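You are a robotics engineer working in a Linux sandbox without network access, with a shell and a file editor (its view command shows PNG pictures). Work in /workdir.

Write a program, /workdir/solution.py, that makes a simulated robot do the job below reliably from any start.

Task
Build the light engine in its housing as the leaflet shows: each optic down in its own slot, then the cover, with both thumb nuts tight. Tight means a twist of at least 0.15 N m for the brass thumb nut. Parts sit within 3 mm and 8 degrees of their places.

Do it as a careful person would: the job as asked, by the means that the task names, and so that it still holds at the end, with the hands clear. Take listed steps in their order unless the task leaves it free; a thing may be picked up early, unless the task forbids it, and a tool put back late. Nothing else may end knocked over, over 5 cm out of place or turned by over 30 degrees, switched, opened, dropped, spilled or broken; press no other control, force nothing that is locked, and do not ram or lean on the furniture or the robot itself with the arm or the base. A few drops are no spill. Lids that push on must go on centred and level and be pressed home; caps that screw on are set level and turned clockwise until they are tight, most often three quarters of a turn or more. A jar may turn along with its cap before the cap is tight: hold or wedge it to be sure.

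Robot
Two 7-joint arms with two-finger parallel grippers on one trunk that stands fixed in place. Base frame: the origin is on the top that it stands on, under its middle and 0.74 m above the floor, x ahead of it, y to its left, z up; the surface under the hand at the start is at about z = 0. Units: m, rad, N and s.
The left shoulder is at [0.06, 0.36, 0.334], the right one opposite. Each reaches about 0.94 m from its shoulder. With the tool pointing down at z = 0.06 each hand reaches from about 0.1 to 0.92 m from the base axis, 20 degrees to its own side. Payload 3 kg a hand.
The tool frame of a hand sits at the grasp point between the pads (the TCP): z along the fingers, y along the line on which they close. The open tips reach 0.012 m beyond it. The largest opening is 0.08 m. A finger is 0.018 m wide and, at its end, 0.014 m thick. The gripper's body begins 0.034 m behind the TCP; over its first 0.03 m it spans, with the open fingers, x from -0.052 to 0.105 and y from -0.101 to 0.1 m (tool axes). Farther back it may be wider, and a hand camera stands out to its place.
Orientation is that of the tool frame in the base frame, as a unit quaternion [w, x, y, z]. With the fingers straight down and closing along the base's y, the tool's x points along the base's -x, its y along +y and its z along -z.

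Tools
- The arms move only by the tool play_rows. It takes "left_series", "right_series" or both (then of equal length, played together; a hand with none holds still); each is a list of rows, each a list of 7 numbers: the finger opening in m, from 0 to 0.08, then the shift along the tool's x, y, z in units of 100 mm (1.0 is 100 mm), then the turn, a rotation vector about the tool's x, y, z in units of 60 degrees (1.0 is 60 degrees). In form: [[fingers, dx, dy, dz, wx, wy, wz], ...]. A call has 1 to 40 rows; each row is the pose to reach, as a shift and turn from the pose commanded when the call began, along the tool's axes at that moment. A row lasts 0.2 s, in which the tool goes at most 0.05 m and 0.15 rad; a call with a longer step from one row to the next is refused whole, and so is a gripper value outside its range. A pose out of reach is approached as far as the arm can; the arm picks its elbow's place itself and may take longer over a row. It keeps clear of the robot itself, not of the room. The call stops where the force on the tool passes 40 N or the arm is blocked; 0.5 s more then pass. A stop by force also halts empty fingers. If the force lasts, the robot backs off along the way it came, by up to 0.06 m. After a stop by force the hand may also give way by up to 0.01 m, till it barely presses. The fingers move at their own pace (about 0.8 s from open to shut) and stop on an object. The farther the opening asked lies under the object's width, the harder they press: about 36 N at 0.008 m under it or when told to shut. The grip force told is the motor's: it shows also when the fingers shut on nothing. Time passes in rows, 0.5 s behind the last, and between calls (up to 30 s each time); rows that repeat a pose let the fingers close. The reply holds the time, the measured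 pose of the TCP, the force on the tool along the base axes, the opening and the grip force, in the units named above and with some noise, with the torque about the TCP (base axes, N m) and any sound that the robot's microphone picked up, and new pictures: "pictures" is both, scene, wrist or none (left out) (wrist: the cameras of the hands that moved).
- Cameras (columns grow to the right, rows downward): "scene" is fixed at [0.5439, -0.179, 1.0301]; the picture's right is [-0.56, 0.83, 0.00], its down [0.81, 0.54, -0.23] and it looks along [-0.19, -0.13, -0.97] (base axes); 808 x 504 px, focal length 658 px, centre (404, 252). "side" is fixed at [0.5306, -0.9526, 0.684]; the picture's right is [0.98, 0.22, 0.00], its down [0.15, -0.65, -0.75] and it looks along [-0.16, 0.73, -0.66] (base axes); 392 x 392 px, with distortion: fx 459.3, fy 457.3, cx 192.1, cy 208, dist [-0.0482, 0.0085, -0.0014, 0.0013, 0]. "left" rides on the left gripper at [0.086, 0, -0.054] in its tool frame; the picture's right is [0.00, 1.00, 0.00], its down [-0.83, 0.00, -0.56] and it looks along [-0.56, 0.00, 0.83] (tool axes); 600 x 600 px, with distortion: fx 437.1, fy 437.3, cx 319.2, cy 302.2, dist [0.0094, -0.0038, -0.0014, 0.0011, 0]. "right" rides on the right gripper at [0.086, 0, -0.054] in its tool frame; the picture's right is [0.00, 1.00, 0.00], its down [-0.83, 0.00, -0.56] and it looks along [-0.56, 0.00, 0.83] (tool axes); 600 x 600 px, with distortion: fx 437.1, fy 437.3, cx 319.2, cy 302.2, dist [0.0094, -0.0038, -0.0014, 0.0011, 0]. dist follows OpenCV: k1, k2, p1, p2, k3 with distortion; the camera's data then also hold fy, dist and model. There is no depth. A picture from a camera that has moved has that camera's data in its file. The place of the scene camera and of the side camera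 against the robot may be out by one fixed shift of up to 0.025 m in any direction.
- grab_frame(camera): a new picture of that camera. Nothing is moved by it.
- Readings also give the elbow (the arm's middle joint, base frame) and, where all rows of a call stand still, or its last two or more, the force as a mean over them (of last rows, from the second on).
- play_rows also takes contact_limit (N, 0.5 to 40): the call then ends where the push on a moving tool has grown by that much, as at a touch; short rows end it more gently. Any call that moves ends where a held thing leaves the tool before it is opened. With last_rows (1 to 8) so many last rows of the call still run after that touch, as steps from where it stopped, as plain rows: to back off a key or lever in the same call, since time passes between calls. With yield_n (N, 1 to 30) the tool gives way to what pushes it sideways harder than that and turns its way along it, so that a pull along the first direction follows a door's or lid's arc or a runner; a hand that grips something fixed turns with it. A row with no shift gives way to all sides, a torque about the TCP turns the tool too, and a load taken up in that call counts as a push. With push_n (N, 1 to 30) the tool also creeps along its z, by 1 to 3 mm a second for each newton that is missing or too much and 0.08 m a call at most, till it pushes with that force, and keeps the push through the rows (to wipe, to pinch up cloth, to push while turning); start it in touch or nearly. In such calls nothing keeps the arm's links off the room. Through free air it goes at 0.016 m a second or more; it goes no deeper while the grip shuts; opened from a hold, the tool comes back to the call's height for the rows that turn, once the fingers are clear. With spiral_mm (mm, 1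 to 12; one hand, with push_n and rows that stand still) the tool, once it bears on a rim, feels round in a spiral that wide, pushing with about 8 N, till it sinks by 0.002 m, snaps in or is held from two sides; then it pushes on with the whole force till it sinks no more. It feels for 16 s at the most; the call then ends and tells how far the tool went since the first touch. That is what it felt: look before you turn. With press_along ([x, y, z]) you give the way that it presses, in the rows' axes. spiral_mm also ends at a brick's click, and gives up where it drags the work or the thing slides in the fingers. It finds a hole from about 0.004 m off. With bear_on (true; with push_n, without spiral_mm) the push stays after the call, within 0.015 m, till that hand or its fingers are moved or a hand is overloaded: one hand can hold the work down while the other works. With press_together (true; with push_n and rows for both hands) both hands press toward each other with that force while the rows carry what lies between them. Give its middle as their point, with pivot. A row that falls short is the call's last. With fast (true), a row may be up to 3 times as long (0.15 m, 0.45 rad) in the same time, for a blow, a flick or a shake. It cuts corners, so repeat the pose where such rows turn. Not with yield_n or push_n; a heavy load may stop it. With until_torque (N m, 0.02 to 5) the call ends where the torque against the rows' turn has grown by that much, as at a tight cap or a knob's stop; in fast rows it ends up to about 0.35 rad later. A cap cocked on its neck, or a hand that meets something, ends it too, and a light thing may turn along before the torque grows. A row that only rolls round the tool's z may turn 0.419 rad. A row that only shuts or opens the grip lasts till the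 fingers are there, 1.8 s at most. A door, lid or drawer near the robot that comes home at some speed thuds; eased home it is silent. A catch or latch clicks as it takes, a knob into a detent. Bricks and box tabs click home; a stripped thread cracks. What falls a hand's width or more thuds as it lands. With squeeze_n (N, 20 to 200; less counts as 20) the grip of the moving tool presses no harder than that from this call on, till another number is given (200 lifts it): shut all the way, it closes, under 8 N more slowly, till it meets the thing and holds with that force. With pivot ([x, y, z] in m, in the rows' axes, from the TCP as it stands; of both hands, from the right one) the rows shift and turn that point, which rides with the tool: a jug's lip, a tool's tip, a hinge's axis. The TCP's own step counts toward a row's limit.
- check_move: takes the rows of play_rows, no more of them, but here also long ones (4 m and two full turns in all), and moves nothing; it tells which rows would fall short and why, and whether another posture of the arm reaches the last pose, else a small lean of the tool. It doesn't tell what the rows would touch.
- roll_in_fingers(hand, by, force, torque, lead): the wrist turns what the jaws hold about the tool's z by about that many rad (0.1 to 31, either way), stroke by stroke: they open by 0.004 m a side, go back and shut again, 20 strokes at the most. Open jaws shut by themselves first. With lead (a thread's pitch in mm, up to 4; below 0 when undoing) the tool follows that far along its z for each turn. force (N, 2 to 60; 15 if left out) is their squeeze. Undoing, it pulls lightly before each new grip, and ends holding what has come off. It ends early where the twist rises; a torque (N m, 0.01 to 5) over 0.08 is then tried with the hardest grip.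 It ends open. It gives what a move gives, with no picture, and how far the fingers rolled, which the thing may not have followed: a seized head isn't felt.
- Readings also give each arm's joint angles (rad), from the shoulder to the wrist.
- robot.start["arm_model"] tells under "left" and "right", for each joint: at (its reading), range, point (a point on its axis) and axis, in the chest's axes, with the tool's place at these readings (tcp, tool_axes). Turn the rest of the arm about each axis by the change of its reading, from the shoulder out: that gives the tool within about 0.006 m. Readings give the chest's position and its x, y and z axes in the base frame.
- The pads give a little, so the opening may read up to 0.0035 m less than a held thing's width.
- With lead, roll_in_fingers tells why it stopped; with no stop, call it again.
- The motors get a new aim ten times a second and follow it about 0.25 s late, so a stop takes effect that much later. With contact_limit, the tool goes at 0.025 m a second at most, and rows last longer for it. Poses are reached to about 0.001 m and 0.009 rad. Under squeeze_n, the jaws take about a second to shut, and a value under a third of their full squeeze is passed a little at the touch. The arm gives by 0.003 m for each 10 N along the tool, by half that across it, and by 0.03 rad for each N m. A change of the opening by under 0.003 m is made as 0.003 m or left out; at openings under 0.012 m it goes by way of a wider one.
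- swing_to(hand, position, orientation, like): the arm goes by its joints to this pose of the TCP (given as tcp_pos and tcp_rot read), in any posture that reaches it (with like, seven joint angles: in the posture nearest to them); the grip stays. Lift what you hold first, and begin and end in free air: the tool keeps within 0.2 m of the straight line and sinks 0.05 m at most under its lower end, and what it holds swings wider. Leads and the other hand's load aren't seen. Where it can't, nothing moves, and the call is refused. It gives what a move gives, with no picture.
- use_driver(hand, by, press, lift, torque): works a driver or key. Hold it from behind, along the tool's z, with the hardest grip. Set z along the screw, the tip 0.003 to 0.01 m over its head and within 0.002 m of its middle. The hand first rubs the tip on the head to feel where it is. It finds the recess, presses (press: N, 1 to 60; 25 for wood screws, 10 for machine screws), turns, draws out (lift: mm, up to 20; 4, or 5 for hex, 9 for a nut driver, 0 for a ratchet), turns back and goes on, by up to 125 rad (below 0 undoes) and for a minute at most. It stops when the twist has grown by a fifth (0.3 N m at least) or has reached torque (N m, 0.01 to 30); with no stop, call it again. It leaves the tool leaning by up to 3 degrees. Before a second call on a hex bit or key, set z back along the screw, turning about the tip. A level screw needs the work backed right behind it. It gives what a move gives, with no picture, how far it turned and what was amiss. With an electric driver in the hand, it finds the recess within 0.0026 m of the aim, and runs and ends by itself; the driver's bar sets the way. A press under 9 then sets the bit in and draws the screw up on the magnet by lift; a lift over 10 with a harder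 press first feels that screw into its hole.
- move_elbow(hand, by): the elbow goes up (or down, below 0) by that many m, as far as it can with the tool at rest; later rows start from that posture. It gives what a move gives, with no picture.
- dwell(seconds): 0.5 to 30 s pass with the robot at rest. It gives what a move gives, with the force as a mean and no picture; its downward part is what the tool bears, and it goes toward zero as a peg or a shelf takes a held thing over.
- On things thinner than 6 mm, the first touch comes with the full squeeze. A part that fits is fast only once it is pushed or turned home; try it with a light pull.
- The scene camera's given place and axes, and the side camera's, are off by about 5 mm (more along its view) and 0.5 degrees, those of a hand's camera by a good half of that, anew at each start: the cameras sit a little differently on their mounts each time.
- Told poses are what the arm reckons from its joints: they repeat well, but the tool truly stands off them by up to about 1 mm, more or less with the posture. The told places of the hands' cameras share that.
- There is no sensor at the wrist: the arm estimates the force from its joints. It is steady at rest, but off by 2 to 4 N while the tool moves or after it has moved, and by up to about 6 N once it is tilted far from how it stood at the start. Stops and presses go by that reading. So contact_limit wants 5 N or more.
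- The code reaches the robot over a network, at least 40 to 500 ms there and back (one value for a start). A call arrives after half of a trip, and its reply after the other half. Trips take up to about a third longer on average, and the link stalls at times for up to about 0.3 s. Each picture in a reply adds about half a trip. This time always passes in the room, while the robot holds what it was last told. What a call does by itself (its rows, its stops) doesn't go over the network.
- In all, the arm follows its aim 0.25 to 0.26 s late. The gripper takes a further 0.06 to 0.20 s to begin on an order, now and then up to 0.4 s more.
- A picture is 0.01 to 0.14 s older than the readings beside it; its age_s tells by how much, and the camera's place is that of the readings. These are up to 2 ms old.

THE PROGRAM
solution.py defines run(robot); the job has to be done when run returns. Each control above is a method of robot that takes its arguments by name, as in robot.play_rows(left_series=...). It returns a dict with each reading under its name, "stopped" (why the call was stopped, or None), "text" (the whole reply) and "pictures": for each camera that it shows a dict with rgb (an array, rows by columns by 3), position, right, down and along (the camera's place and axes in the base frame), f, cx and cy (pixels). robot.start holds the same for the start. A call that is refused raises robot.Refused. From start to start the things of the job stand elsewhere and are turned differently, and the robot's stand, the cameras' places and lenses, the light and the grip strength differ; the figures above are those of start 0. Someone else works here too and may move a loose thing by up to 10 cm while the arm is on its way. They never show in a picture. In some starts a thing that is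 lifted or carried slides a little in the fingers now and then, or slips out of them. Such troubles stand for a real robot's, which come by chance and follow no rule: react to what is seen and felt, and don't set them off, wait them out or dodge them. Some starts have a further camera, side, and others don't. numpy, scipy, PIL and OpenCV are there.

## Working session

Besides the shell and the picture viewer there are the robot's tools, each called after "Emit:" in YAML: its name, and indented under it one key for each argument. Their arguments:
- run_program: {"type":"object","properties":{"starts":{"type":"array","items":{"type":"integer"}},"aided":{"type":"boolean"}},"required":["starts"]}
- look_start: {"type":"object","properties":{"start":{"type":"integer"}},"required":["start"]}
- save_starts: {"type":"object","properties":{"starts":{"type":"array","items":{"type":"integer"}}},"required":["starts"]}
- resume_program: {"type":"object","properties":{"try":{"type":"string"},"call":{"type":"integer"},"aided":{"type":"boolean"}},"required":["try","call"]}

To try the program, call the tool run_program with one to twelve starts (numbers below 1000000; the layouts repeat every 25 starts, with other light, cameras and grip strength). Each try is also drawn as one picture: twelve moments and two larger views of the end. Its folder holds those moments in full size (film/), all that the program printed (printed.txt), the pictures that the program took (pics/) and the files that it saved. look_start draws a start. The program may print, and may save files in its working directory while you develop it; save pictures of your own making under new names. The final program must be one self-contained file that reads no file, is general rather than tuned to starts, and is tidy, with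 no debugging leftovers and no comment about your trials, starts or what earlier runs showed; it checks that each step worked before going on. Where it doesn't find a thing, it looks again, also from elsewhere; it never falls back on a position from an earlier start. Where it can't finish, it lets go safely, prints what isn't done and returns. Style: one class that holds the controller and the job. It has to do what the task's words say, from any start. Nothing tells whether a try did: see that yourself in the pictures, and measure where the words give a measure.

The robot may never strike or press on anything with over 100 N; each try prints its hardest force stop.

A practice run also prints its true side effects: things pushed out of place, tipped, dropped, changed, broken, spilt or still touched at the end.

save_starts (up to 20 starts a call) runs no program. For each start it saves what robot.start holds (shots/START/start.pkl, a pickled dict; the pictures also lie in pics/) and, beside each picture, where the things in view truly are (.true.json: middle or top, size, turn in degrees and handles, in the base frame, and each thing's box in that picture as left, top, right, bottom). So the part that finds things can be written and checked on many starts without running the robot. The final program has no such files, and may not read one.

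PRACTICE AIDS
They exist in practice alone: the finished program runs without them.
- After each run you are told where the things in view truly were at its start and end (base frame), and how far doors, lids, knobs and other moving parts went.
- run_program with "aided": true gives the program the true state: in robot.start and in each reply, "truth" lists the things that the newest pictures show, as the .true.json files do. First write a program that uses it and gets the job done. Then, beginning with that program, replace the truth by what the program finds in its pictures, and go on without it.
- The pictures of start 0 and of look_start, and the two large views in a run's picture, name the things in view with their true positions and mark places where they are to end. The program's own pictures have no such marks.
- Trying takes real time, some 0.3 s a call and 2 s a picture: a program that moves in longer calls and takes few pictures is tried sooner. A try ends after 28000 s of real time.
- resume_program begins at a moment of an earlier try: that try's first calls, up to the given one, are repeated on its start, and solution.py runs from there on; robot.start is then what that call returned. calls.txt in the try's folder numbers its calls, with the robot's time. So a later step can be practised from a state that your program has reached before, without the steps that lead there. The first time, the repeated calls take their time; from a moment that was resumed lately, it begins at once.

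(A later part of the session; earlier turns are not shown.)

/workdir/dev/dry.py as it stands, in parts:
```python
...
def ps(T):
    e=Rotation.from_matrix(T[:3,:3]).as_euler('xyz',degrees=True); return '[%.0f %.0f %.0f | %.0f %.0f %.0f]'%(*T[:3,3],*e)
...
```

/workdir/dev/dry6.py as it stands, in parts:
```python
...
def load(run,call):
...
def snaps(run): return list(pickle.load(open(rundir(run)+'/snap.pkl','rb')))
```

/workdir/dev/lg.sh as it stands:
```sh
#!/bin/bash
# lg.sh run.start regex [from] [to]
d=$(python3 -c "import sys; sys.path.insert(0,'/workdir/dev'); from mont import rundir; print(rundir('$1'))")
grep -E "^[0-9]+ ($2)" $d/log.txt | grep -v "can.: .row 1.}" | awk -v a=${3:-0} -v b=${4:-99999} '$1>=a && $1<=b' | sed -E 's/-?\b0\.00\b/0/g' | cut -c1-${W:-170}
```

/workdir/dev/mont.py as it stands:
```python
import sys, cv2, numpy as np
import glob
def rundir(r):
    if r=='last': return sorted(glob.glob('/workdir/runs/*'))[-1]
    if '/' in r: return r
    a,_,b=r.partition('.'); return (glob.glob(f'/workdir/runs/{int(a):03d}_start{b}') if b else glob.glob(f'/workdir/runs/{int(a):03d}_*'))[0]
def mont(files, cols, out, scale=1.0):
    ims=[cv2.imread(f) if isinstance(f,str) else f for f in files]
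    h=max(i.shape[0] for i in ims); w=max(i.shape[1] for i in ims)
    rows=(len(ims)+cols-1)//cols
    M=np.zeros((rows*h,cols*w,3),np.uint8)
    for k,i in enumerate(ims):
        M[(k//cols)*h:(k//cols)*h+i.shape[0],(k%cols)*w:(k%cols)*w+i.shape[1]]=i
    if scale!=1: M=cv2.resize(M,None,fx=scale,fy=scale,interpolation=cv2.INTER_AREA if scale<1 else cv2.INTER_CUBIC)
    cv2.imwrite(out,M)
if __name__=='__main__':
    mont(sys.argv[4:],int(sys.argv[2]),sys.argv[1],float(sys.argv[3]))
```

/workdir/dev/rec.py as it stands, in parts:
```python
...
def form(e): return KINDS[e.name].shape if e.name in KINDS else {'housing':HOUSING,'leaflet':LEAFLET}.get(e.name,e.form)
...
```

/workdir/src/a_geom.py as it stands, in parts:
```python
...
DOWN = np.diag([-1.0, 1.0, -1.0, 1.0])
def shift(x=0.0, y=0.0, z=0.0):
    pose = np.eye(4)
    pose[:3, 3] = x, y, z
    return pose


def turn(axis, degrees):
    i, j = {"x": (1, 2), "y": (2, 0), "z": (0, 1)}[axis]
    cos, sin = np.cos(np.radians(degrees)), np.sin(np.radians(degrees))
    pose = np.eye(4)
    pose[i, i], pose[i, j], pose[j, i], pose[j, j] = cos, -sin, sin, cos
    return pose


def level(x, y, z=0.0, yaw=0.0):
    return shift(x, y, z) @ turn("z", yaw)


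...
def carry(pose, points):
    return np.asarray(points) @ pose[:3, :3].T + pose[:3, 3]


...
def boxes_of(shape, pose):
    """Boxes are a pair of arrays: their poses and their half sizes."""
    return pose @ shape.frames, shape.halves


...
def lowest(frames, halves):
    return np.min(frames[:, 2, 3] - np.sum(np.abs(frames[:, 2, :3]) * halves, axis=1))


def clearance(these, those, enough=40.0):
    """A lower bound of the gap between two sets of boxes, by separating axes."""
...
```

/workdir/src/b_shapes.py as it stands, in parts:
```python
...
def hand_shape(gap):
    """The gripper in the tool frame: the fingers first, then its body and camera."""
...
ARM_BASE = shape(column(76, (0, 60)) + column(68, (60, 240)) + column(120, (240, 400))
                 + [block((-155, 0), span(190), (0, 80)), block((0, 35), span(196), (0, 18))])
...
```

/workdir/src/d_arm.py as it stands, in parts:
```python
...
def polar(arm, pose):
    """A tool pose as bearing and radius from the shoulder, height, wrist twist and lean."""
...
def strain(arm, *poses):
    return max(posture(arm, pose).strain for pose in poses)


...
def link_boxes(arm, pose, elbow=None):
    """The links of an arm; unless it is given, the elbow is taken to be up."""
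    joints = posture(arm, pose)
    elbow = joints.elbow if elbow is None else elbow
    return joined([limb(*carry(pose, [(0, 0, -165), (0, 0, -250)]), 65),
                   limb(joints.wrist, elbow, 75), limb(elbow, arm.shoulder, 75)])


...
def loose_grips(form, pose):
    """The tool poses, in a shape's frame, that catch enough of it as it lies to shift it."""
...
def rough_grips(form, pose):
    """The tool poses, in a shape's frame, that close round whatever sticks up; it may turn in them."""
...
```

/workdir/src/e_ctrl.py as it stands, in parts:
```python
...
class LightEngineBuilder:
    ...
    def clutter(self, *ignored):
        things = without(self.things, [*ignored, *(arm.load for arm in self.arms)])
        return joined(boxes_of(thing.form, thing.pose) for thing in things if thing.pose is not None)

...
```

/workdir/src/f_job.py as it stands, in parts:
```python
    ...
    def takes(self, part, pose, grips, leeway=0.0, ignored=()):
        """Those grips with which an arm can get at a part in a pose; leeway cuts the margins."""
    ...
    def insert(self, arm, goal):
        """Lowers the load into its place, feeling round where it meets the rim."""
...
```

```bash
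cd /workdir; cat src/e_ctrl.py; sed -n 245,268p src/f_job.py
```

```text
# ---------------------------------------------------------------- controller and job

TOUCH, SQUEEZE, TORQUE, STROKE = 9.0, 40.0, .27, 2.4
ATTEMPTS = 24
# Where along the housing a hand's camera aims to be calibrated, with its range, tilt and twist.
CALIBRATION_VIEWS = ((-50, 300, 10, -110), (30, 180, 0, -110), (-130, 200, 0, -70), (-20, 200, 34, -45),
                     (40, 180, 0, 0), (-140, 180, 0, 0), (-50, 280, 34, 45), (-130, 180, 0, 110),
                     (20, 220, 30, 110))


def without(items, ignored):
    return [item for item in items if all(item is not other for other in ignored)]


class LightEngineBuilder:
    """Keeps a map of the bench, drives the arms through it and does the leaflet's steps."""

    def __init__(self, robot):
        self.robot = robot
        self.arms = [self.new_arm(side) for side in ("left", "right")]
        self.main = self.active = None
        self.failures, self.beyond = [], []
        self.housing = self.new_thing("housing", HOUSING)
        self.rack = self.new_thing("rack", RACK)
        self.leaflet = self.new_thing("leaflet", LEAFLET)
        self.parts = [self.new_thing(name, KINDS[name].shape, holder) for name, holder in HOLDERS]
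        self.parts += [self.new_thing(name, KINDS[name].shape)
                       for name in ("cover", "objective", "prism", "nut", "nut")]
        self.things = [self.housing, self.leaflet, self.rack, *self.parts]
        self.note(robot.start)

    def new_arm(self, side):
        model = self.robot.start["arm_model"][side]
        x, y, _ = np.subtract(model["tcp"], model["point"][0])
        middle, sense = np.mean(model["range"][6]), np.sign(model["axis"][6][2])
        return Record(side=side, plain=unrolled(model["at"]), bearing=np.degrees(np.arctan2(y, x)),
                      gap=80.0, touched=False, load=None, held=None, width=0.0, by_wall=False,
                      error=np.eye(4), table=None, calibrated=False, housing=None,
                      shoulder=1000 * np.add(self.robot.start["chest position"], model["point"][0]),
                      wrist_middle=middle, wrist_sense=sense, twist=np.degrees(middle) * sense)

    @staticmethod
    def new_thing(name, form, holder=None):
        """pose is None while the thing is not found; place is set once it is built in."""
        return Record(name=name, form=form, home=holder, holder=holder, pose=None, place=None,
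                      exact=holder is not None, guesses=[])

    # -------- the map

    def clutter(self, *ignored):
        things = without(self.things, [*ignored, *(arm.load for arm in self.arms)])
        return joined(boxes_of(thing.form, thing.pose) for thing in things if thing.pose is not None)

    def body(self, *ignored):
        return joined([boxes_of(MAST, np.eye(4)),
                       *(boxes_of(ARM_BASE, shift(*arm.shoulder[:2])) for arm in self.arms),
                       *(arm_boxes(arm, arm.pose, 80, arm.elbow) for arm in without(self.arms, ignored))])

    def bounds(self):
        return joined([] if self.housing.pose is None else [boxes_of(OUT_OF_BOUNDS, self.housing.pose)])

    def room(self, arm, *ignored):
        """Gives a function that tells the least gap around the arm and its load at a pose."""
        lost = [boxes_of(thing.form, thing.guesses[0]) for thing in self.missing() if thing.guesses]
        things, body = joined([self.clutter(*ignored), self.bounds(), *lost]), self.body(arm, *ignored)

        def gap_at(pose, gap, load=None, held=None):
            frames, halves = boxes_of(hand_shape(gap), pose)
            loads = [boxes_of(load.form, shift(z=-sag) @ pose @ held) for sag in (0, SLIDE) if load]
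            hand = joined([(frames, halves), *loads])
            return min(clearance(joined([hand, link_boxes(arm, pose)]), things, 15),
                       clearance(hand, body, 18) - 3, lowest(hand[0][FINGER_BOXES:], hand[1][FINGER_BOXES:]))

        return gap_at

    # -------- moving

    def note(self, reply):
        for arm in self.arms:
            w, *xyz = reply[f"{arm.side}_tcp_rot"]
            arm.pose = shift(*1000 * np.array(reply[f"{arm.side}_tcp_pos"]))
            arm.pose[:3, :3] = Rotation.from_quat([*xyz, w]).as_matrix()
            arm.opening = 1000 * reply[f"{arm.side}_finger_gap"]
            arm.elbow = 1000 * np.array(reply[f"{arm.side}_elbow"])
            arm.joints = reply[f"{arm.side}_joint angles"]
            arm.force = np.array(reply[f"{arm.side}_wrist_force"])
        return reply

    @staticmethod
    def series(arm, poses):
        rows, spin = [], np.zeros(3)
        for pose in poses:
            step = step_of(inv(arm.pose) @ pose)
            spin = min(step[3:], step[3:] - 360 * unit(step[3:]), key=lambda same: norm(same - spin))
            rows.append(np.r_[arm.gap / 1000, step[:3] / 100, spin / 60].tolist())
        return {f"{arm.side}_series": rows}

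    def play(self, arm, poses, **options):
        """Runs through the poses and comes to rest; tells whether nothing stopped the arm."""
        for first in range(0, len(poses), 30):
            some = poses[first:first + 30]
            rows = between(arm.pose, some[0]) + some[1:] + some[-1:]
            stopped = self.note(self.robot.play_rows(**self.series(arm, rows), **options))["stopped"] or ""
            arm.touched = "as much as was asked" in stopped or "passed its limit" in stopped
            if arm.load and (arm.opening < max(arm.width - 3.5, 1) or "left the tool" in stopped):
                lost, arm.load = arm.load, None
                raise RuntimeError(f"the {lost.name} slipped out of the fingers")
            if "on something outside" in stopped:
                self.raise_elbow(arm)
            if stopped:
                return False
        return True

    def raise_elbow(self, arm):
        if norm(arm.elbow - posture(arm, arm.pose).elbow) > 60:
            log("elbow", arm.side, arm.joints, norm(arm.elbow - posture(arm, arm.pose).elbow), carry(inv(self.housing.pose), arm.elbow) if self.main else 0)  #DEV
            with suppress(self.robot.Refused):
                self.note(self.robot.move_elbow(hand=arm.side, by=.2))
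            log("raised", arm.joints, norm(arm.elbow - posture(arm, arm.pose).elbow), arm.opening)  #DEV

    def swing(self, arm, joints):
        """Changes an arm's posture to the one nearest to the joint angles; the tool ends where it is."""
        with suppress(self.robot.Refused):
            self.note(self.robot.swing_to(
                hand=arm.side, position=(arm.pose[:3, 3] / 1000).tolist(), like=joints,
                orientation=np.roll(Rotation.from_matrix(arm.pose[:3, :3]).as_quat(), 1).tolist()))

    def unroll(self, arm):
        """In free air, hands the roll of an upright upper arm over to the shoulder's first joint."""
        if abs(arm.joints[2]) > .5 and norm(arm.elbow - posture(arm, arm.pose).elbow) < 70:
            gap_at = self.room(arm)
            if all(gap_at(shift(z=-sag) @ arm.pose, 80, arm.load, arm.held) >= 15 for sag in (0, 30, 60)):
                log("unroll", arm.joints, polar(arm, arm.pose), _N.t); before = arm.pose  #DEV
                self.swing(arm, unrolled(arm.joints))
                log("unrolled", arm.joints, inv(before) @ arm.pose, _N.t, arm.opening)  #DEV

    def follow(self, arm, way):
        """Runs along a way; an arm that may be by the wall goes in short stretches and keeps its elbow up."""
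        if arm is self.main:
            return self.play(arm, way)
        while way:
            room = clearance((shift(*arm.elbow)[None], np.ones((1, 3))), self.bounds(), 200)
            rows = int(np.clip((room - 50) / 30, 1, min(5, len(way))))
            if not self.play(arm, way[:rows]) or distance(arm.pose, way[rows - 1]) > 30:
                return False
            if self.main: _N.wall = max(getattr(_N, "wall", 0), carry(inv(self.housing.pose), arm.elbow)[1])  #DEV
            way = way[rows:]
            self.raise_elbow(arm)
            self.unroll(arm)
        return True

    def glide(self, arm, goal, pace=20.0, **options):
        return self.play(arm, between(arm.pose, goal, pace), **options)

    def set_gap(self, arm, gap, **options):
        arm.gap = float(np.clip(gap, 0, 80))
        self.play(arm, [arm.pose], **options)

    def close_gently(self, arm, width):
        """Narrows the fingers in small steps till they meet something; squeezes unless that jams the hand."""
        free = arm.force
        for gap in np.arange(width + 1.2, -3, -3.2):
            self.set_gap(arm, gap)
            log("closing", gap, arm.opening, arm.force - free)  #DEV
            if arm.touched or norm(arm.force - free) > 2 * TOUCH:
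                log("jam", gap, arm.opening, arm.force - free)  #DEV
                return False
            if arm.opening > arm.gap + 1:
                break
        self.set_gap(arm, 0, squeeze_n=SQUEEZE)
        return not arm.touched

    def in_reach(self, arm, *legs):
        """Asks the robot whether it can follow these lists of poses."""
        if not all(legs):
            return False
        every = sum(map(len, legs)) // (38 - len(legs)) + 1
        poses = [pose for leg in legs for pose in leg[::-every][::-1]]
        try:
            return "fall short" not in self.robot.check_move(**self.series(arm, poses))["text"]
        except self.robot.Refused:
            return False

    def way_to(self, arm, goal):
        gap_at = self.room(arm)
        return route(arm, arm.pose, goal, lambda pose: gap_at(pose, round(arm.opening), arm.load, arm.held))

    def travel(self, arm, goal):
        way = self.way_to(arm, goal)
        return self.in_reach(arm, way) and self.follow(arm, way) and distance(arm.pose, goal) < 8

    def unwind(self, arm):
        """Brings an arm whose elbow has wandered round back to its plain posture."""
        if abs(arm.joints[2]) < 1 and norm(arm.elbow - posture(arm, arm.pose).elbow) < 130:
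            return
        log("unwind", arm.joints, arm.elbow - posture(arm, arm.pose).elbow)  #DEV
        self.raise_elbow(arm)
        for _ in range(4):
            if self.travel(arm, from_polar(arm, (arm.bearing, 420, 380, -arm.twist, 0, 0))):
                break
            eased = shift(z=60) @ arm.pose @ turn("z", .4 * wrist_turn(arm, arm.wrist_middle))
            if self.room(arm)(eased, 80) >= 10:
                self.glide(arm, eased, 5, contact_limit=2 * TOUCH)
            log("eased", arm.joints, arm.pose)  #DEV
        if arm.pose[2, 3] > 250:
            self.swing(arm, arm.plain)
        log("unwound", arm.joints)  #DEV

    def park(self, arm):
        """Takes an arm up and as far to its own side as the bounds allow."""
        gap_at = self.room(arm)
        for outward in range(60, -90, -10):
            bearing, radius = np.sign(arm.shoulder[1]) * outward, 460 if outward > 0 else 330
            goal = from_polar(arm, (bearing, radius, 560, -arm.twist, 0, 0))
            if gap_at(goal, 80) >= 15 and (distance(arm.pose, goal) < 8 or self.travel(arm, goal)):
                return

    def take_over(self, arm):
        if self.active is not arm:
            self.active = arm
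            self.park(self.other(arm))

    def other(self, arm):
        return self.arms[arm is self.arms[0]]

    # -------- seeing

    def view_of(self, picture, arm=None):
        told = shift(*1000 * np.array(picture["position"]))
        axes = np.transpose([picture["right"], picture["down"], picture["along"]])
        told[:3, :3] = Rotation.from_matrix(axes).as_matrix()
        view = Record(image=np.asarray(picture["rgb"], np.float32), told=told, frame=told,
                      fx=picture["f"], fy=picture.get("fy", picture["f"]), cx=picture["cx"], cy=picture["cy"],
                      dist=picture.get("dist", [0] * 5), robot=self.body(arm))
        view.mask = np.zeros(view.image.shape[:2], np.float32)
        if arm:
            frames, halves = boxes_of(hand_shape(round(arm.opening)), arm.pose)
            view.robot = joined([view.robot, (frames[:FINGER_BOXES], halves[:FINGER_BOXES])])
            view.frame = told @ arm.error
        view.table = table_colour(view, joined([view.robot, self.clutter(), self.bounds()]))
        if arm:
            arm.table = view.table = view.table if arm.table is None else arm.table
        return view

    def look(self, arm):
        return self.view_of(self.robot.grab_frame(camera=arm.side)["pictures"][arm.side], arm)

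    def view_poses(self, arm, target, range_, tilt=CAMERA_TILT, twist=None):
        """Free poses that look at a point, those nearest to the wished tilt and twist first."""
        twist = polar(arm, arm.pose)[3] if twist is None else twist
        gap_at, choices = self.room(arm), []
        for heading, lean in product(range(0, 360, 30), (0, -17, 17, -34)):
            pose = camera_pose(target, heading, tilt + lean, range_)
            safe = self.leaflet.pose is not None or pose[2, 3] > 290
            if safe and strain(arm, pose) < .5 and gap_at(pose, 80) >= 15:
                cost = abs(polar(arm, pose)[3] - twist) + 4 * abs(lean) + 100 * strain(arm, pose)
                choices.append((cost, pose))
        return [pose for _, pose in sorted(choices, key=lambda choice: choice[0])]

    def look_from(self, arm, poses):
        for pose in poses[:5]:
            self.take_over(arm)
            if self.travel(arm, pose):
                return self.look(arm)
        return None

    def look_at(self, arm, *wish):
        return self.look_from(arm, self.view_poses(arm, *wish))

    def seek(self, view, thing, centre, radius):
        """Seeks a thing that stands on the bench; if the picture shows it, the map is updated."""
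        form, covered, best = self.form_of(thing), self.clutter(thing, *self.riders(thing)), 0
        slack = (4, 4, 0, 0, 0, 3 if form.period else 0)
        guesses = detect(view, form, centre, radius, joined([covered, view.robot, self.bounds()]))
        for (likeness, pose), flip in product(guesses, (0, 180) if thing.name == "objective" else (0,)):
            if likeness > .4:
                found = fit([view], form, pose @ turn("z", flip), slack, covered)
                log("seek", thing.name, likeness, found.support, found.count, ps(found.pose))  #DEV
                if found.support > .55 and found.support + likeness > max(best, 1.3):
                    best = found.support + likeness
                    self.put(thing, found.pose)
        return best > 0

    def riders(self, thing):
        return [part for part in self.parts if thing is self.rack and part.holder is not None]

    def form_of(self, thing):
        loads = [piece for part in self.riders(thing) for piece in plate_solids(part.name, part.holder)]
        return shape(thing.form.solids + loads) if loads else thing.form

    def put(self, thing, pose):
        thing.pose, thing.exact = pose, False
        for part in self.riders(thing):
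            part.pose = None if pose is None else pose @ part.holder

    def missing(self):
        return [thing for thing in self.things if thing.pose is None and thing.holder is None]

    def search(self, near):
        """Looks over the bench, beginning near a point, until nothing is missing."""
        spots = carry(self.housing.pose, [(x, y, 0) for x in (-600, -340, -80, 180) for y in (-110, 190)])
        for spot in sorted(spots, key=lambda spot: norm(spot - near)):
            if not self.missing():
                return
            view = self.look_at(self.main, spot, 470) or self.look_at(self.other(self.main), spot, 470)
            for thing in self.missing() if view else ():
                self.seek(view, thing, spot, 300)

    def find_housing(self):
        for arm in self.arms:
            self.travel(arm, from_polar(arm, (polar(arm, arm.pose)[0], 330, 560, -arm.twist, 0, 0)))
        middle = np.array([350.0, 0, 0])
        for camera in ("scene", "side"):
            if camera in self.robot.start["pictures"]:
                view = self.view_of(self.robot.grab_frame(camera=camera)["pictures"][camera])
                if self.seek(view, self.housing, middle, 600):
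                    break
        else:
            if not any(self.seek(self.look(arm), self.housing, middle, 600) for arm in self.arms):
                raise RuntimeError("the housing is not to be seen")
        self.main = min(self.arms, key=lambda arm: norm(arm.shoulder - self.housing.pose[:3, 3]))
        self.other(self.main).by_wall = True
        middle = carry(self.housing.pose, HOUSING.middle)
        for twist in (None, -60, 60):
            view = self.look_at(self.main, middle, 470, CAMERA_TILT, twist)
            if view and self.seek(view, self.housing, middle, 120):
                self.park(self.other(self.main))
                return
        raise RuntimeError("the housing does not show from nearby")

    def fit_leaflet(self, views):
        """Enters the leaflet into the map if it shows; once the camera is calibrated, its height is sure."""
        views = [Record(**{**vars(view), "frame": view.told @ self.main.error}) for view in views]
        guess = detect_leaflet(views, self.housing.pose)
        slack = (5, 5, 0 if self.main.calibrated else 3, 0, 0, 1.5)
        found = max((fit(views, LEAFLET, guess @ turn("z", yaw), slack, self.clutter(self.leaflet))
                     for yaw in (0, -3, 3)), key=lambda found: found.support)
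        log("leaflet", len(views), found.support, found.count, inv(self.housing.pose) @ found.pose)  #DEV
        if found.support > .4:
            self.leaflet.pose = found.pose
        return found.support > .4

    def find_leaflet(self):
        """Looks behind the housing until the leaflet shows; gives the views."""
        views = []
        for twist in (0, -60, 60):
            for spot in carry(self.housing.pose, [(-170, 170, 0), (130, 170, 0)]):
                views += filter(None, [self.look_at(self.main, spot, 470, 17, twist)])
            if views and self.fit_leaflet(views):
                return views
        raise RuntimeError("the leaflet is not to be seen")

    def calibrate(self, arm):
        """Finds how a hand's camera sits on its mount and where, by that arm's reckoning, the housing is."""
        if arm.calibrated:
            return
        doubt = np.array([3, 3, 4, .3, .3, .3, 30, 30, 1, .1, .1, 3])
        start, errors, matches = self.housing.pose, np.zeros(12), []

        def misses(guess):
            mount, pose = nudge(guess[:6]), start @ nudge(guess[6:])
            offsets = [(project(m.view, carry(pose, m.points), m.view.told @ mount) - m.pixels) * m.normals
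                       for m in matches]
            return np.concatenate([guess / doubt, .5 * np.concatenate(offsets).sum(axis=1)])

        for x, range_, tilt, twist in CALIBRATION_VIEWS:
            view = self.look_at(arm, carry(start, (x, 50, FLOOR)), range_, tilt, twist)
            if not view:
                continue
            slack = (1, 1, 1, .3, .3, .3) if len(matches) > 3 else (3, 3, 3, .3, .3, .7)
            found = fit([view], HOUSING, start @ nudge(errors[6:]), slack, self.clutter(self.housing))
            if found.support > .6:
                matches += found.matches
                errors = least_squares(misses, errors).x
                arm.error = nudge(errors[:6])
            log("cal", found.support, found.count, errors, 2 * np.std(misses(errors)))  #DEV
        if len(matches) < 3:
            raise RuntimeError("the housing does not show clearly from close by")
        arm.housing, arm.calibrated = start @ nudge(errors[6:]), True


    def gauge(self, arm, part):
        """Measures the cover from close above its holes, as they show too aslant from over its handle."""
        views = [self.look_at(arm, hole, 170, 17) for hole in carry(part.pose, COVER_HOLES)]
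        return fit(list(filter(None, views)), part.form, part.pose, (3, 3, 0, 0, 0, 1), self.clutter(part))

    def approach(self, plan):
        """Goes to the part, makes sure that it is where the plan has it and measures it anew."""
        arm, part, expected = plan.arm, plan.part, plan.part.pose
        arm.gap = 80.0
        gauged = part.name == "cover" and self.gauge(arm, part)
        for _ in range(2):
            if self.travel(arm, plan.tool @ shift(z=-STAND_OFF)):
                break
            self.park(arm)
        else:
            raise RuntimeError(f"the arm was stopped on its way to the {part.name}")
        view = self.look(arm)
        if part.holder is not None:
            self.sight_rack([view])
        if part.pose is not None:
            aside, about = (.4, .7) if part.exact else (3, 3)
            slack = (aside, aside, 0, 0, 0, about if part.form.period else 0)
            found = fit([view], part.form, part.pose, slack, self.clutter(part))
```

```bash
cd /workdir; cat dev/dry6.py; W=150 dev/lg.sh 58.139 "takes|short|option" 833 893 | cut -c1-130 | awk '{k=$2" "$5" "$6" "$7" "$8" "$9" "$10" "$11; if ($2=="takes") print; else print $1,$4,$10,$11,$14,$17,$19}' | head -70; grep -n "ARM_BASE\|^MAST\|def hand_shape" -A6 src/b_shapes.py | head -50
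```

```text
# snapshot with arms: from dry6 import *; b=load('37.14',358)
import sys; sys.path.insert(0,'/workdir/dev')
from dry import *
from mont import rundir
def load(run,call):
    S=pickle.loads(pickle.load(open(rundir(run)+'/snap.pkl','rb'))[call]); b=make(int(run.split('.')[1])%25)
    for t,o in zip(b.things,S['things']):
        t.pose,t.holder,t.guesses=o.pose,o.holder,o.guesses
        if o.holder is not None: t.holder=t.home
        if o.place is not None: t.place=next(p for n,p in STEPS if np.allclose(p,o.place))
    for a,o in zip(b.arms,S['arms']): vars(a).update(vars(o))
    b.main=b.arms[S['main'].side=='right']; b.active=b.arms[S['active'].side=='right']
    return b
def snaps(run): return list(pickle.load(open(rundir(run)+'/snap.pkl','rb')))
833 takes nut 0 0
833 takes nut 0.50 0
833 takes nut 0 41
834 13: robot's body; 0.01 0.0 no
835 12: robot's body; 0.024 0.0 no
836 13: other arm; 0.02 0.052 no
842 23: robot's body; 0.021 0.0 another
843 14: robot's body; 0.017 0.0 another
844 22: robot's body; 0.007 0.0 no
845 24: robot's body; 0.013 0.0 no
846 23: robot's body; 0.025 0.0 no
847 14: robot's body; 0.013 0.0 no
848 23: robot's body; 0.013 0.0 another
849 23: robot's body; 0.024 0.0 another
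849 takes nut 2.50 44
850 14: robot's body; 0.034 0.0 no
851 14: robot's body; 0.042 0.0 no
852 13: robot's body; 0.009 0.017 no
853 18: other arm; 0.011 0.035 no
854 12: robot's body; 0.007 0.017 no
855 13: robot's body; 0.025 0.0 no
856 13: robot's body; 0.034 0.0 no
857 13: robot's body; 0.039 0.0 no
858 14: robot's body; 0.038 0.0 no
859 13: robot's body; 0.042 0.0 no
860 19: other arm; 0.014 0.035 no
861 13: robot's body; 0.017 0.0 no
862 14: robot's body; 0.038 0.0 no
863 13: other arm; 0.011 0.035 no
864 18: other arm; 0.011 0.035 no
865 13: robot's body; 0.008 0.0 no
866 14: robot's body; 0.03 0.0 no
867 13: robot's body; 0.039 0.0 no
868 13: robot's body; 0.031 0.0 no
869 13: robot's body; 0.021 0.0 no
870 13: robot's body; 0.014 0.0 no
871 14: robot's body; 0.025 0.0 no
872 14: robot's body; 0.03 0.0 no
873 22: robot's body; 0.007 0.0 no
874 23: robot's body; 0.021 0.0 another
875 14: robot's body; 0.017 0.0 another
876 14: robot's body; 0.012 0.0 another
877 23: robot's body; 0.025 0.0 no
878 24: robot's body; 0.013 0.0 no
879 14: robot's body; 0.021 0.0 no
880 14: robot's body; 0.017 0.0 no
881 14: robot's body; 0.013 0.0 no
882 14: robot's body; 0.008 0.0 no
883 23: robot's body; 0.017 0.0 another
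884 23: robot's body; 0.021 0.0 no
885 23: robot's body; 0.013 0.0 another
886 23: robot's body; 0.024 0.0 another
887 23: robot's body; 0.021 0.0 no
888 22: robot's body; 0.006 0.0 no
889 23: robot's body; 0.02 0.0 another
890 23: robot's body; 0.024 0.0 another
891 23: robot's body; 0.025 0.0 another
892 23: robot's body; 0.025 0.0 no
893 23: robot's body; 0.021 0.0 another
171:def hand_shape(gap):
172-    """The gripper in the tool frame: the fingers first, then its body and camera."""
173-    fingers = [block(span(width), (side * (gap / 2 + inner), side * (gap / 2 + outer)), zs)
174-               for side in (-1, 1)
175-               for width, inner, outer, zs in ((18, 0, 14.5, (-7, 12)), (19, 8, 20, (-15, -7)),
176-                                               (21, 10, 25, (-24, -15)), (21, 10, 27, (-36, -24)))]
177-    body = [block(span(42), span(202), (-50, -34)), block(span(50), span(206), (-125, -50)),
--
191:MAST = shape(column(50, (0, 50)) + column(46, (50, 88))
192-             + [block((-112, 76), span(58), (88, 110)),
193-                block(span(36), span(36), (0, 900), at=shift(z=105) @ turn("y", -13))])
194-OUT_OF_BOUNDS = shape([block(span(4000), (460, 900), (0, 1500))])
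195:ARM_BASE = shape(column(76, (0, 60)) + column(68, (60, 240)) + column(120, (240, 400))
196-                 + [block((-155, 0), span(190), (0, 80)), block((0, 35), span(196), (0, 18))])
197-
198-
199-def pinch(point, axis, width, cost=0.0):
200-    """A firm hold on an upright part: the pads meet at the point, closing along the axis."""
201-    return Record(point=np.array(point, float), axis=np.array(axis, float), width=width, cost=cost)
```

```bash
cd /workdir; sed -n 171,242p src/b_shapes.py; grep -n "nut\|NUT" src/b_shapes.py; cat > /tmp/q1.py <<'E'
import sys; sys.path.insert(0,'/workdir/dev')
from dry6 import *
print(snaps('58.139')[-14:])
b=load('58.139',893)
b2=load('58.139',snaps('58.139')[-8])
nut=[p for p in b.parts if p.name=='nut' and p.place is None][0]
if nut.pose is None: nut.pose=nut.guesses[0]
print(ps(nut.pose), ps(b.housing.pose), b.main.side)
lg=loose_grips(nut.form,nut.pose); rg=list(rough_grips(nut.form,nut.pose))
print(len(lg),len(rg))
for t in sorted(b.takes(nut,nut.pose,rg),key=lambda t:t.cost):
    hb=boxes_of(hand_shape(t.grip.width+6),t.tool)
    print(t.arm.side, round(t.cost), polar(t.arm,t.tool).round().astype(int).tolist(), (t.tool[:3,2]).round(2), t.tool[:3,0].round(2), 'base gap', round(clearance(hb,boxes_of(ARM_BASE,shift(60,-360)),60),1), 'strain',round(strain(t.arm,t.tool),2))
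E
python3 /tmp/q1.py
```

```text
def hand_shape(gap):
    """The gripper in the tool frame: the fingers first, then its body and camera."""
    fingers = [block(span(width), (side * (gap / 2 + inner), side * (gap / 2 + outer)), zs)
               for side in (-1, 1)
               for width, inner, outer, zs in ((18, 0, 14.5, (-7, 12)), (19, 8, 20, (-15, -7)),
                                               (21, 10, 25, (-24, -15)), (21, 10, 27, (-36, -24)))]
    body = [block(span(42), span(202), (-50, -34)), block(span(50), span(206), (-125, -50)),
            block((-52, 0), span(38), (-88, -42)),
            block((-16, 16), span(34), (-24, 3), at=HAND_CAMERA),
            block((20, 92), span(14), (-100, -68))]
    return Record(frames=np.array([s.frame for s in fingers + body]),
                  halves=np.array([s.half for s in fingers + body]))


FINGER_BOXES = 8
CAMERA_TILT = 34.0
HAND_CAMERA = shift(86, 0, -54) @ turn("y", -CAMERA_TILT)
HOUSING, RACK = housing_shape(), rack_shape()
EASEL = shift(z=6) @ turn("x", 57)
LEAFLET = shape([block(span(420), (0, 297), (-2, 0), outline="plain", at=EASEL)])
MAST = shape(column(50, (0, 50)) + column(46, (50, 88))
             + [block((-112, 76), span(58), (88, 110)),
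                block(span(36), span(36), (0, 900), at=shift(z=105) @ turn("y", -13))])
OUT_OF_BOUNDS = shape([block(span(4000), (460, 900), (0, 1500))])
ARM_BASE = shape(column(76, (0, 60)) + column(68, (60, 240)) + column(120, (240, 400))
                 + [block((-155, 0), span(190), (0, 80)), block((0, 35), span(196), (0, 18))])


def pinch(point, axis, width, cost=0.0):
    """A firm hold on an upright part: the pads meet at the point, closing along the axis."""
    return Record(point=np.array(point, float), axis=np.array(axis, float), width=width, cost=cost)


def part_kinds():
    """For each kind of part its shape, its pinches and how deep it sinks into its place."""
    across, through = (1, 0, 0), (0, 1, 0)
    kinds = {}
    for name, (width, thickness, _) in PLATES.items():
        height, thickness = (50, 4.4) if "panel" in name else (30, thickness)
        pinches = [pinch((0, y, 29), across, width, abs(y)) for y in (0, -3, 3)]
        pinches += [pinch((x, 0, height), through, thickness, 12 + abs(x)) for x in (0, -3, 3)]
        kinds[name] = Record(shape=shape(plate_solids(name), 180), pinches=pinches, depth=15)
    cross = [block(span(33), span(1), (34.1, 34.1), PINK, "sides", at=turn("z", yaw)) for yaw in (45, 135)]
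    kinds["prism"] = Record(
        shape=shape([block(span(26), span(26), (0, 34), CYAN, "plain", .8), *cross], 90),
        pinches=[pinch((0, 0, 26), axis, 26) for axis in (across, through)], depth=7)
    barrel = shift(z=20) @ turn("x", -90)
    kinds["objective"] = Record(
        shape=shape([block(span(44), (25.5, 30.5), (0, 40), GREY, "plain", .8),
                     drum(13.25, (8.7, 25.5), BLACK, "sides", barrel),
                     drum(15, (-9, 8.7), BLACK, "sides", barrel),
                     drum(16, (-5.8, -4.2), SILVER, "plain", barrel),
                     drum(16.75, (-30, -9), DARK, "plain", barrel),
                     block(span(20), (-18, -10), (0, 7), BLACK, "plain", .8)]),
        pinches=[pinch((0, -15, 22), across, 33.5), pinch((0, 28, 32), across, 44, 10)], depth=12)
    ribs = [block(span(260), (side * 17, side * 19), (COVER_THICKNESS, 6.5), DARK) for side in (-1, 1)]
    kinds["cover"] = Record(
        shape=shape([block(span(316), span(46), (0, COVER_THICKNESS), DARK, "plain"),
                     block(span(70), span(10), (COVER_THICKNESS, 18), DARK, "plain", 1.5), *ribs], 180),
        pinches=[pinch((x, 0, 19.5), through, 10, abs(x) / 2) for x in (0, -13, 13, -26, 26)], depth=12.5)
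    turned = [drum(radius, zs, BRASS, "plain")
              for radius, *zs in ((7.2, 0, 2.2), (5.4, 2.2, 6), (11.1, 6, 16), (11.1, 16, 16.1))]
    kinds["nut"] = Record(
        shape=shape([*turned, *(drum(2.3, zs, BLACK, "plain") for zs in ((16.1, 16.2), (-.1, 0)))], 0),
        pinches=[pinch((0, 0, NUT_PINCH), turn("z", yaw)[:3, 0], 22) for yaw in range(0, 180, 30)], depth=3.7)
    return kinds


KINDS = part_kinds()
# Two lines across the top of the objective's ribbed ring: opposite its foot, and beside that.
RIB_LINES = [[(x, y, 20 + np.sqrt(16.75 ** 2 - x ** 2)) for x in np.arange(-6, 6.1, .5)] for y in (-14.5, -22)]

74:# A nut meets its thread at this height over the cover; it is held at NUT_PINCH over its foot.
75:THREAD_HEIGHT, THREAD_PITCH, NUT_PINCH = 4.8, .8, 16.5
97:    ("nut", level(-211, 68, POST_TOP + COVER_THICKNESS)),
98:    ("nut", level(87, 68, POST_TOP + COVER_THICKNESS)),
153:        elif name == "nut":
233:    kinds["nut"] = Record(
235:        pinches=[pinch((0, 0, NUT_PINCH), turn("z", yaw)[:3, 0], 22) for yaw in range(0, 180, 30)], depth=3.7)
[581, 601, 635, 712, 745, 805, 893, 989, 1083, 1180, 1274, 1371, 1466, 1565]
[174 -334 6 | 59 0 3] [333 -249 -0 | 0 0 -45] right
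347 330
left 62 [-81, 710, 26, -54, -25, 4] [-0.4 -0.  -0.9] [ 0.9 -0.  -0.4] base gap 19.4 strain 0
left 64 [-80, 711, 20, -55, -25, 4] [-0.4 -0.  -0.9] [ 0.9 -0.  -0.4] base gap 20.9 strain 0
left 67 [-81, 709, 28, -54, -25, 4] [-0.4 -0.  -0.9] [ 0.9 -0.  -0.4] base gap 15.8 strain 0
left 67 [-81, 710, 22, -54, -25, 4] [-0.4 -0.  -0.9] [ 0.9 -0.  -0.4] base gap 17.3 strain 0
left 69 [-81, 710, 23, -39, -25, -3] [-0.4 -0.1 -0.9] [ 0.9  0.2 -0.4] base gap 9.7 strain 0
left 69 [-81, 709, 23, -54, -25, 4] [-0.4 -0.  -0.9] [ 0.9 -0.  -0.4] base gap 13.7 strain 0
left 69 [-80, 711, 24, -55, -25, 4] [-0.4 -0.  -0.9] [ 0.9 -0.  -0.4] base gap 23.0 strain 0
left 69 [-81, 709, 26, -39, -25, -2] [-0.4 -0.1 -0.9] [ 0.9  0.2 -0.4] base gap 15.5 strain 0
left 69 [-80, 712, 18, -55, -25, 4] [-0.4 -0.  -0.9] [ 0.9 -0.  -0.4] base gap 23.5 strain 0
left 69 [-81, 709, 28, -39, -25, -3] [-0.4 -0.1 -0.9] [ 0.9  0.2 -0.4] base gap 11.8 strain 0
left 69 [-80, 710, 24, -40, -25, -2] [-0.4 -0.1 -0.9] [ 0.9  0.2 -0.4] base gap 19.1 strain 0
left 70 [-81, 711, 21, -39, -25, -2] [-0.4 -0.1 -0.9] [ 0.9  0.2 -0.4] base gap 13.3 strain 0
left 73 [-80, 711, 23, -55, -25, 4] [-0.4 -0.  -0.9] [ 0.9 -0.  -0.4] base gap 26.7 strain 0
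left 74 [-80, 712, 17, -55, -25, 4] [-0.4 -0.  -0.9] [ 0.9 -0.  -0.4] base gap 23.5 strain 0
left 74 [-80, 709, 23, -40, -25, -2] [-0.4 -0.1 -0.9] [ 0.9  0.2 -0.4] base gap 22.7 strain 0
left 77 [-81, 709, 31, -54, -25, 4] [-0.4 -0.  -0.9] [ 0.9 -0.  -0.4] base gap 17.5 strain 0
left 78 [-81, 709, 23, -69, -23, 10] [-0.4  0.1 -0.9] [ 0.9 -0.2 -0.4] base gap 9.8 strain 0.26
left 78 [-80, 712, 21, -55, -25, 4] [-0.4 -0.  -0.9] [ 0.9 -0.  -0.4] base gap 28.5 strain 0
left 79 [-80, 707, 23, 155, -42, -15] [-0.6 -0.3 -0.7] [-0.6 -0.3  0.7] base gap 15.0 strain 0
left 79 [-80, 709, 21, -40, -25, -2] [-0.4 -0.1 -0.9] [ 0.9  0.2 -0.4] base gap 26.3 strain 0
left 81 [-81, 709, 31, -39, -25, -2] [-0.4 -0.1 -0.9] [ 0.9  0.2 -0.4] base gap 13.5 strain 0
left 81 [-80, 710, 30, -55, -25, 4] [-0.4 -0.  -0.9] [ 0.9 -0.  -0.4] base gap 21.1 strain 0
left 82 [-80, 710, 20, 140, -45, -4] [-0.7 -0.2 -0.7] [-0.7 -0.2  0.7] base gap 7.1 strain 0
left 82 [-80, 709, 26, 140, -45, -4] [-0.7 -0.2 -0.7] [-0.7 -0.2  0.7] base gap 7.5 strain 0
left 82 [-80, 706, 20, 155, -42, -15] [-0.6 -0.3 -0.7] [-0.6 -0.3  0.7] base gap 17.3 strain 0
left 83 [-80, 707, 24, -25, -24, -8] [-0.4 -0.2 -0.9] [ 0.8  0.5 -0.4] base gap 21.2 strain 0
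left 83 [-80, 708, 26, 155, -42, -15] [-0.6 -0.3 -0.7] [-0.6 -0.3  0.7] base gap 12.6 strain 0
left 83 [-80, 710, 23, 140, -45, -4] [-0.7 -0.2 -0.7] [-0.7 -0.2  0.7] base gap 10.4 strain 0
left 84 [-80, 710, 30, -40, -25, -2] [-0.4 -0.1 -0.9] [ 0.9  0.2 -0.4] base gap 17.2 strain 0
left 85 [-80, 710, 28, -40, -25, -2] [-0.4 -0.1 -0.9] [ 0.9  0.2 -0.4] base gap 20.8 strain 0
left 89 [-80, 710, 26, -40, -25, -2] [-0.4 -0.1 -0.9] [ 0.9  0.2 -0.4] base gap 24.4 strain 0
left 89 [-80, 712, 18, 125, -44, 8] [-0.7 -0.  -0.7] [-0.7  0.   0.7] base gap 14.1 strain 0.51
left 90 [-80, 710, 27, 125, -44, 8] [-0.7 -0.  -0.7] [-0.7  0.   0.7] base gap 12.0 strain 0.42
left 90 [-81, 710, 23, 141, -45, -4] [-0.7 -0.2 -0.7] [-0.7 -0.2  0.7] base gap 4.8 strain 0
left 90 [-80, 708, 29, 155, -42, -16] [-0.6 -0.3 -0.7] [-0.6 -0.3  0.7] base gap 9.9 strain 0
left 92 [-80, 711, 24, 125, -44, 8] [-0.7 -0.  -0.7] [-0.7  0.   0.7] base gap 14.8 strain 0.47
left 92 [-81, 710, 23, 126, -44, 7] [-0.7 -0.  -0.7] [-0.7  0.   0.7] base gap 8.4 strain 0.42
left 93 [-80, 711, 20, 125, -44, 7] [-0.7 -0.  -0.7] [-0.7  0.   0.7] base gap 11.3 strain 0.47
right 105 [9, 122, 18, -54, 7, 44] [-0.7 -0.  -0.7] [-0.7  0.   0.7] base gap 14.1 strain 0.21
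right 107 [11, 130, 20, -26, -14, 43] [-0.6 -0.3 -0.7] [-0.6 -0.3  0.7] base gap 17.3 strain 0.02
right 107 [11, 128, 23, -26, -15, 43] [-0.6 -0.3 -0.7] [-0.6 -0.3  0.7] base gap 15.0 strain 0.23
```

```bash
cd /workdir; cat > /tmp/q2.py <<'E'
import sys; sys.path.insert(0,'/workdir/dev')
from dry6 import *
b=load('58.139',893)
nut=[p for p in b.parts if p.name=='nut' and p.place is None][0]
if nut.pose is None: nut.pose=nut.guesses[0]
mid=carry(nut.pose,nut.form.middle); print(mid)
base=boxes_of(ARM_BASE,shift(60,-360)); things=b.clutter(nut)
for tilt in (28,-45,-50,-55,-60):
  for yaw in range(0,360,15):
    tool=level(*mid,yaw)@DOWN@turn('y',tilt)@shift(z=-6)
    tool[2,3]+=max(0,1.2-lowest(*boxes_of(hand_shape(30),tool)))
    hb=boxes_of(hand_shape(30),tool)
    g=clearance(hb,base,60)
    if g>8:
        print(tilt,yaw,'z',round(tool[2,3]),'base',round(g),'hand-things',round(clearance(hb,things,30)),[(a.side,round(clearance(link_boxes(a,tool),things,30)),round(strain(a,tool),2)) for a in b.arms])
E
python3 /tmp/q2.py; cat dev/x23.py | head -60
```

```text
[ 174.  -340.6   10.5]
-45 135 z 40 base 10 hand-things 30 [('left', 30, np.float64(2.53)), ('right', 30, np.float64(2.32))]
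-45 150 z 40 base 14 hand-things 30 [('left', 30, np.float64(1.92)), ('right', 30, np.float64(1.64))]
-45 165 z 40 base 20 hand-things 22 [('left', 30, np.float64(1.18)), ('right', 30, np.float64(1.15))]
-45 180 z 40 base 27 hand-things -2 [('left', 30, np.float64(0.37)), ('right', 30, np.float64(0.88))]
-45 195 z 40 base 23 hand-things -9 [('left', 25, 0), ('right', 25, np.float64(0.85))]
-45 210 z 40 base 16 hand-things -10 [('left', 30, 0), ('right', 30, np.float64(1.05))]
-50 135 z 49 base 10 hand-things 30 [('left', 30, np.float64(2.86)), ('right', 30, np.float64(1.49))]
-50 150 z 49 base 14 hand-things 30 [('left', 30, np.float64(2.2)), ('right', 30, np.float64(0.76))]
-50 165 z 49 base 20 hand-things 24 [('left', 30, np.float64(1.39)), ('right', 30, np.float64(0.24))]
-50 180 z 49 base 28 hand-things 0 [('left', 27, np.float64(0.51)), ('right', 27, np.float64(0.26))]
-50 195 z 49 base 23 hand-things -9 [('left', 20, 0), ('right', 20, np.float64(0.38))]
-50 210 z 49 base 16 hand-things -10 [('left', 29, 0), ('right', 29, np.float64(0.5))]
-55 135 z 57 base 10 hand-things 30 [('left', 30, np.float64(3.19)), ('right', 30, np.float64(2.37))]
-55 150 z 57 base 14 hand-things 30 [('left', 30, np.float64(2.47)), ('right', 30, np.float64(1.59))]
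-55 165 z 57 base 21 hand-things 26 [('left', 30, np.float64(1.59)), ('right', 30, np.float64(1.04))]
-55 180 z 57 base 28 hand-things 3 [('left', 22, np.float64(0.64)), ('right', 22, np.float64(0.74))]
-55 195 z 57 base 23 hand-things -10 [('left', 16, 0), ('right', 16, np.float64(0.71))]
-55 210 z 57 base 17 hand-things -10 [('left', 23, 0), ('right', 23, np.float64(0.93))]
-55 225 z 57 base 8 hand-things -6 [('left', 24, 0), ('right', 24, np.float64(1.41))]
-60 135 z 66 base 13 hand-things 30 [('left', 30, np.float64(3.49)), ('right', 30, np.float64(3.8))]
-60 150 z 66 base 17 hand-things 30 [('left', 30, np.float64(2.72)), ('right', 30, np.float64(2.99))]
-60 165 z 66 base 22 hand-things 28 [('left', 30, np.float64(1.78)), ('right', 30, np.float64(2.42))]
-60 180 z 66 base 28 hand-things 6 [('left', 19, np.float64(0.77)), ('right', 19, np.float64(2.1))]
-60 195 z 66 base 25 hand-things -9 [('left', 12, 0), ('right', 12, np.float64(2.06))]
-60 210 z 66 base 19 hand-things -10 [('left', 19, 0), ('right', 19, np.float64(2.3))]
-60 225 z 66 base 11 hand-things -6 [('left', 20, 0), ('right', 20, np.float64(2.8))]
-60 240 z 66 base 9 hand-things -6 [('left', 14, np.float64(0.1)), ('right', 14, np.float64(3.54))]
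# a nut on its side against the leaflet or the housing
def DEV_MAIN(b):
    b.survey()
    nut = max((p for p in b.parts if p.name == "nut"), key=lambda p: norm(p.pose[:2, 3] - b.main.shoulder[:2]))
    rng = np.random.default_rng(int(abs(b.housing.pose[0, 3]))); side = rests_of(nut.form)[1]
    def go(plans, what):
        for plan in filter(None, plans):
            if not plan.arm.calibrated: continue
            try:
                b.move(plan, b.set_down); b.lose(nut, laid(nut.form, plan.goal)); r = "moved"
            except RuntimeError as e: r = str(e)
            if nut.pose is None: b.find(nut)
            skew = np.degrees(np.arcsin(min(1, abs(plan.grip.pose[2, 1]))))
            print(_N.calls, what, "w%.0f least%.0f skew%.0f" % (plan.grip.width, plan.grip.least, skew), r, "off %.0f slant %.0f" % (distance(nut.pose, plan.goal), slant(nut.pose)))
            return True
        print(what, "no plan"); return False
    def against(thing, x, y, back):
        obst = boxes_of(thing.form, thing.pose)
        def gap(T):
            loc = np.einsum('bij,bpi->bpj', obst[0][:, :3, :3], carry(T, nut.form.points)[None] - obst[0][:, None, :3, 3])
            return (np.abs(loc) - obst[1][:, None]).max(axis=2).min()
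        out = []; yaw = rng.uniform(-55, 55)
        for flip in (0, 180):
            T = level(*carry(thing.pose, (x, y, 0))[:2], 0, yaw_of(thing.pose) + yaw + flip) @ side
            d = back * thing.pose[:3, 1] * (1, 1, 0)
            while gap(T) > .8: T = shift(*d * .3) @ T
            out.append(T)
        return out
    for k in range(4):
        b.beyond = []; b.unwind(b.active)
        if not 60 < slant(nut.pose) < 120:
            go(b.shifts(nut, loose_grips(nut.form, nut.pose), [(r, np.any) for r in rests_of(nut.form)[1:5]]), "lay")
        goals = against(b.leaflet, rng.uniform(-150, 50), -40, 1) if k % 2 == 0 else against(b.housing, rng.uniform(-150, 50), 140, -1)
        goals = [g @ turn("z", s) for g in goals for s in (0, 180)]
        grips = loose_grips(nut.form, nut.pose) + list(rough_grips(nut.form, nut.pose))
        takes = sorted((t for t in b.takes(nut, nut.pose, grips) if t.arm is b.main and any(effort(t.arm, g @ t.grip.pose, t.grip.width, t.gap_at) < np.inf for g in goals if slant(g @ t.grip.pose @ DOWN) < 50)), key=lambda t: t.cost)
        goals = [g for g in goals if g[2, :3] @ nut.pose[2, :3] > .9]
        go([b.plan(takes, goals)], "put")
        b.beyond = []
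        go(b.detours(nut, likes_of(nut, b.housing.pose @ STEPS[-1][1])), "RESCUE")
```

```bash
cd /workdir; sed -i 's/(28,-45,-50,-55,-60)/(-28,-32,45,50,55,60)/' /tmp/q2.py; python3 /tmp/q2.py | sed 's/np.float64//g'
```

```text
[ 174.  -340.6   10.5]
-28 165 z 16 base 18 hand-things 24 [('left', 30, (0.47)), ('right', 30, (4.04))]
-28 180 z 16 base 22 hand-things 5 [('left', 30, 0), ('right', 30, (3.88))]
-28 195 z 16 base 19 hand-things -4 [('left', 30, 0), ('right', 30, (3.86))]
-28 210 z 16 base 14 hand-things -4 [('left', 30, 0), ('right', 30, (3.98))]
-32 150 z 17 base 11 hand-things 23 [('left', 30, (1.18)), ('right', 30, (3.64))]
-32 165 z 17 base 20 hand-things 21 [('left', 30, (0.65)), ('right', 30, (3.3))]
-32 180 z 17 base 27 hand-things 2 [('left', 30, (0.06)), ('right', 30, (3.11))]
-32 195 z 17 base 23 hand-things -9 [('left', 30, 0), ('right', 30, (3.08))]
-32 210 z 17 base 16 hand-things -10 [('left', 30, 0), ('right', 30, (3.23))]
45 0 z 16 base 11 hand-things 18 [('left', 17, (0.48)), ('right', 17, (0.3))]
45 345 z 16 base 8 hand-things 18 [('left', 30, (1.27)), ('right', 30, (0.55))]
50 0 z 16 base 20 hand-things 14 [('left', 5, (0.65)), ('right', 5, 0)]
50 15 z 16 base 17 hand-things 16 [('left', -3, 0), ('right', -3, 0)]
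50 30 z 16 base 15 hand-things 15 [('left', 4, 0), ('right', 4, 0)]
50 330 z 16 base 14 hand-things 10 [('left', 30, (2.31)), ('right', 30, 0)]
50 345 z 16 base 17 hand-things 14 [('left', 27, (1.52)), ('right', 27, 0)]
55 0 z 20 base 28 hand-things 14 [('left', 2, (0.81)), ('right', 2, 0)]
55 15 z 20 base 23 hand-things 12 [('left', -6, 0), ('right', -6, 0)]
55 30 z 20 base 17 hand-things 12 [('left', -7, 0), ('right', -7, (0.09))]
55 45 z 20 base 8 hand-things 10 [('left', -7, 0), ('right', -7, (0.53))]
55 315 z 20 base 10 hand-things 10 [('left', 30, (3.31)), ('right', 30, (1.4))]
55 330 z 20 base 14 hand-things 10 [('left', 26, (2.6)), ('right', 26, (0.7))]
55 345 z 20 base 21 hand-things 14 [('left', 22, (1.74)), ('right', 22, (0.19))]
60 0 z 25 base 28 hand-things 8 [('left', -2, (0.96)), ('right', -2, (1.21))]
60 15 z 25 base 24 hand-things 10 [('left', -10, 0), ('right', -10, (1.17))]
60 30 z 25 base 17 hand-things 9 [('left', -17, 0), ('right', -17, (1.39))]
60 45 z 25 base 9 hand-things 8 [('left', -16, 0), ('right', -16, (1.85))]
60 315 z 25 base 10 hand-things 13 [('left', 30, (3.63)), ('right', 30, (2.76))]
60 330 z 25 base 15 hand-things 13 [('left', 20, (2.88)), ('right', 20, (2.03))]
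60 345 z 25 base 21 hand-things 16 [('left', 17, (1.96)), ('right', 17, (1.5))]
```

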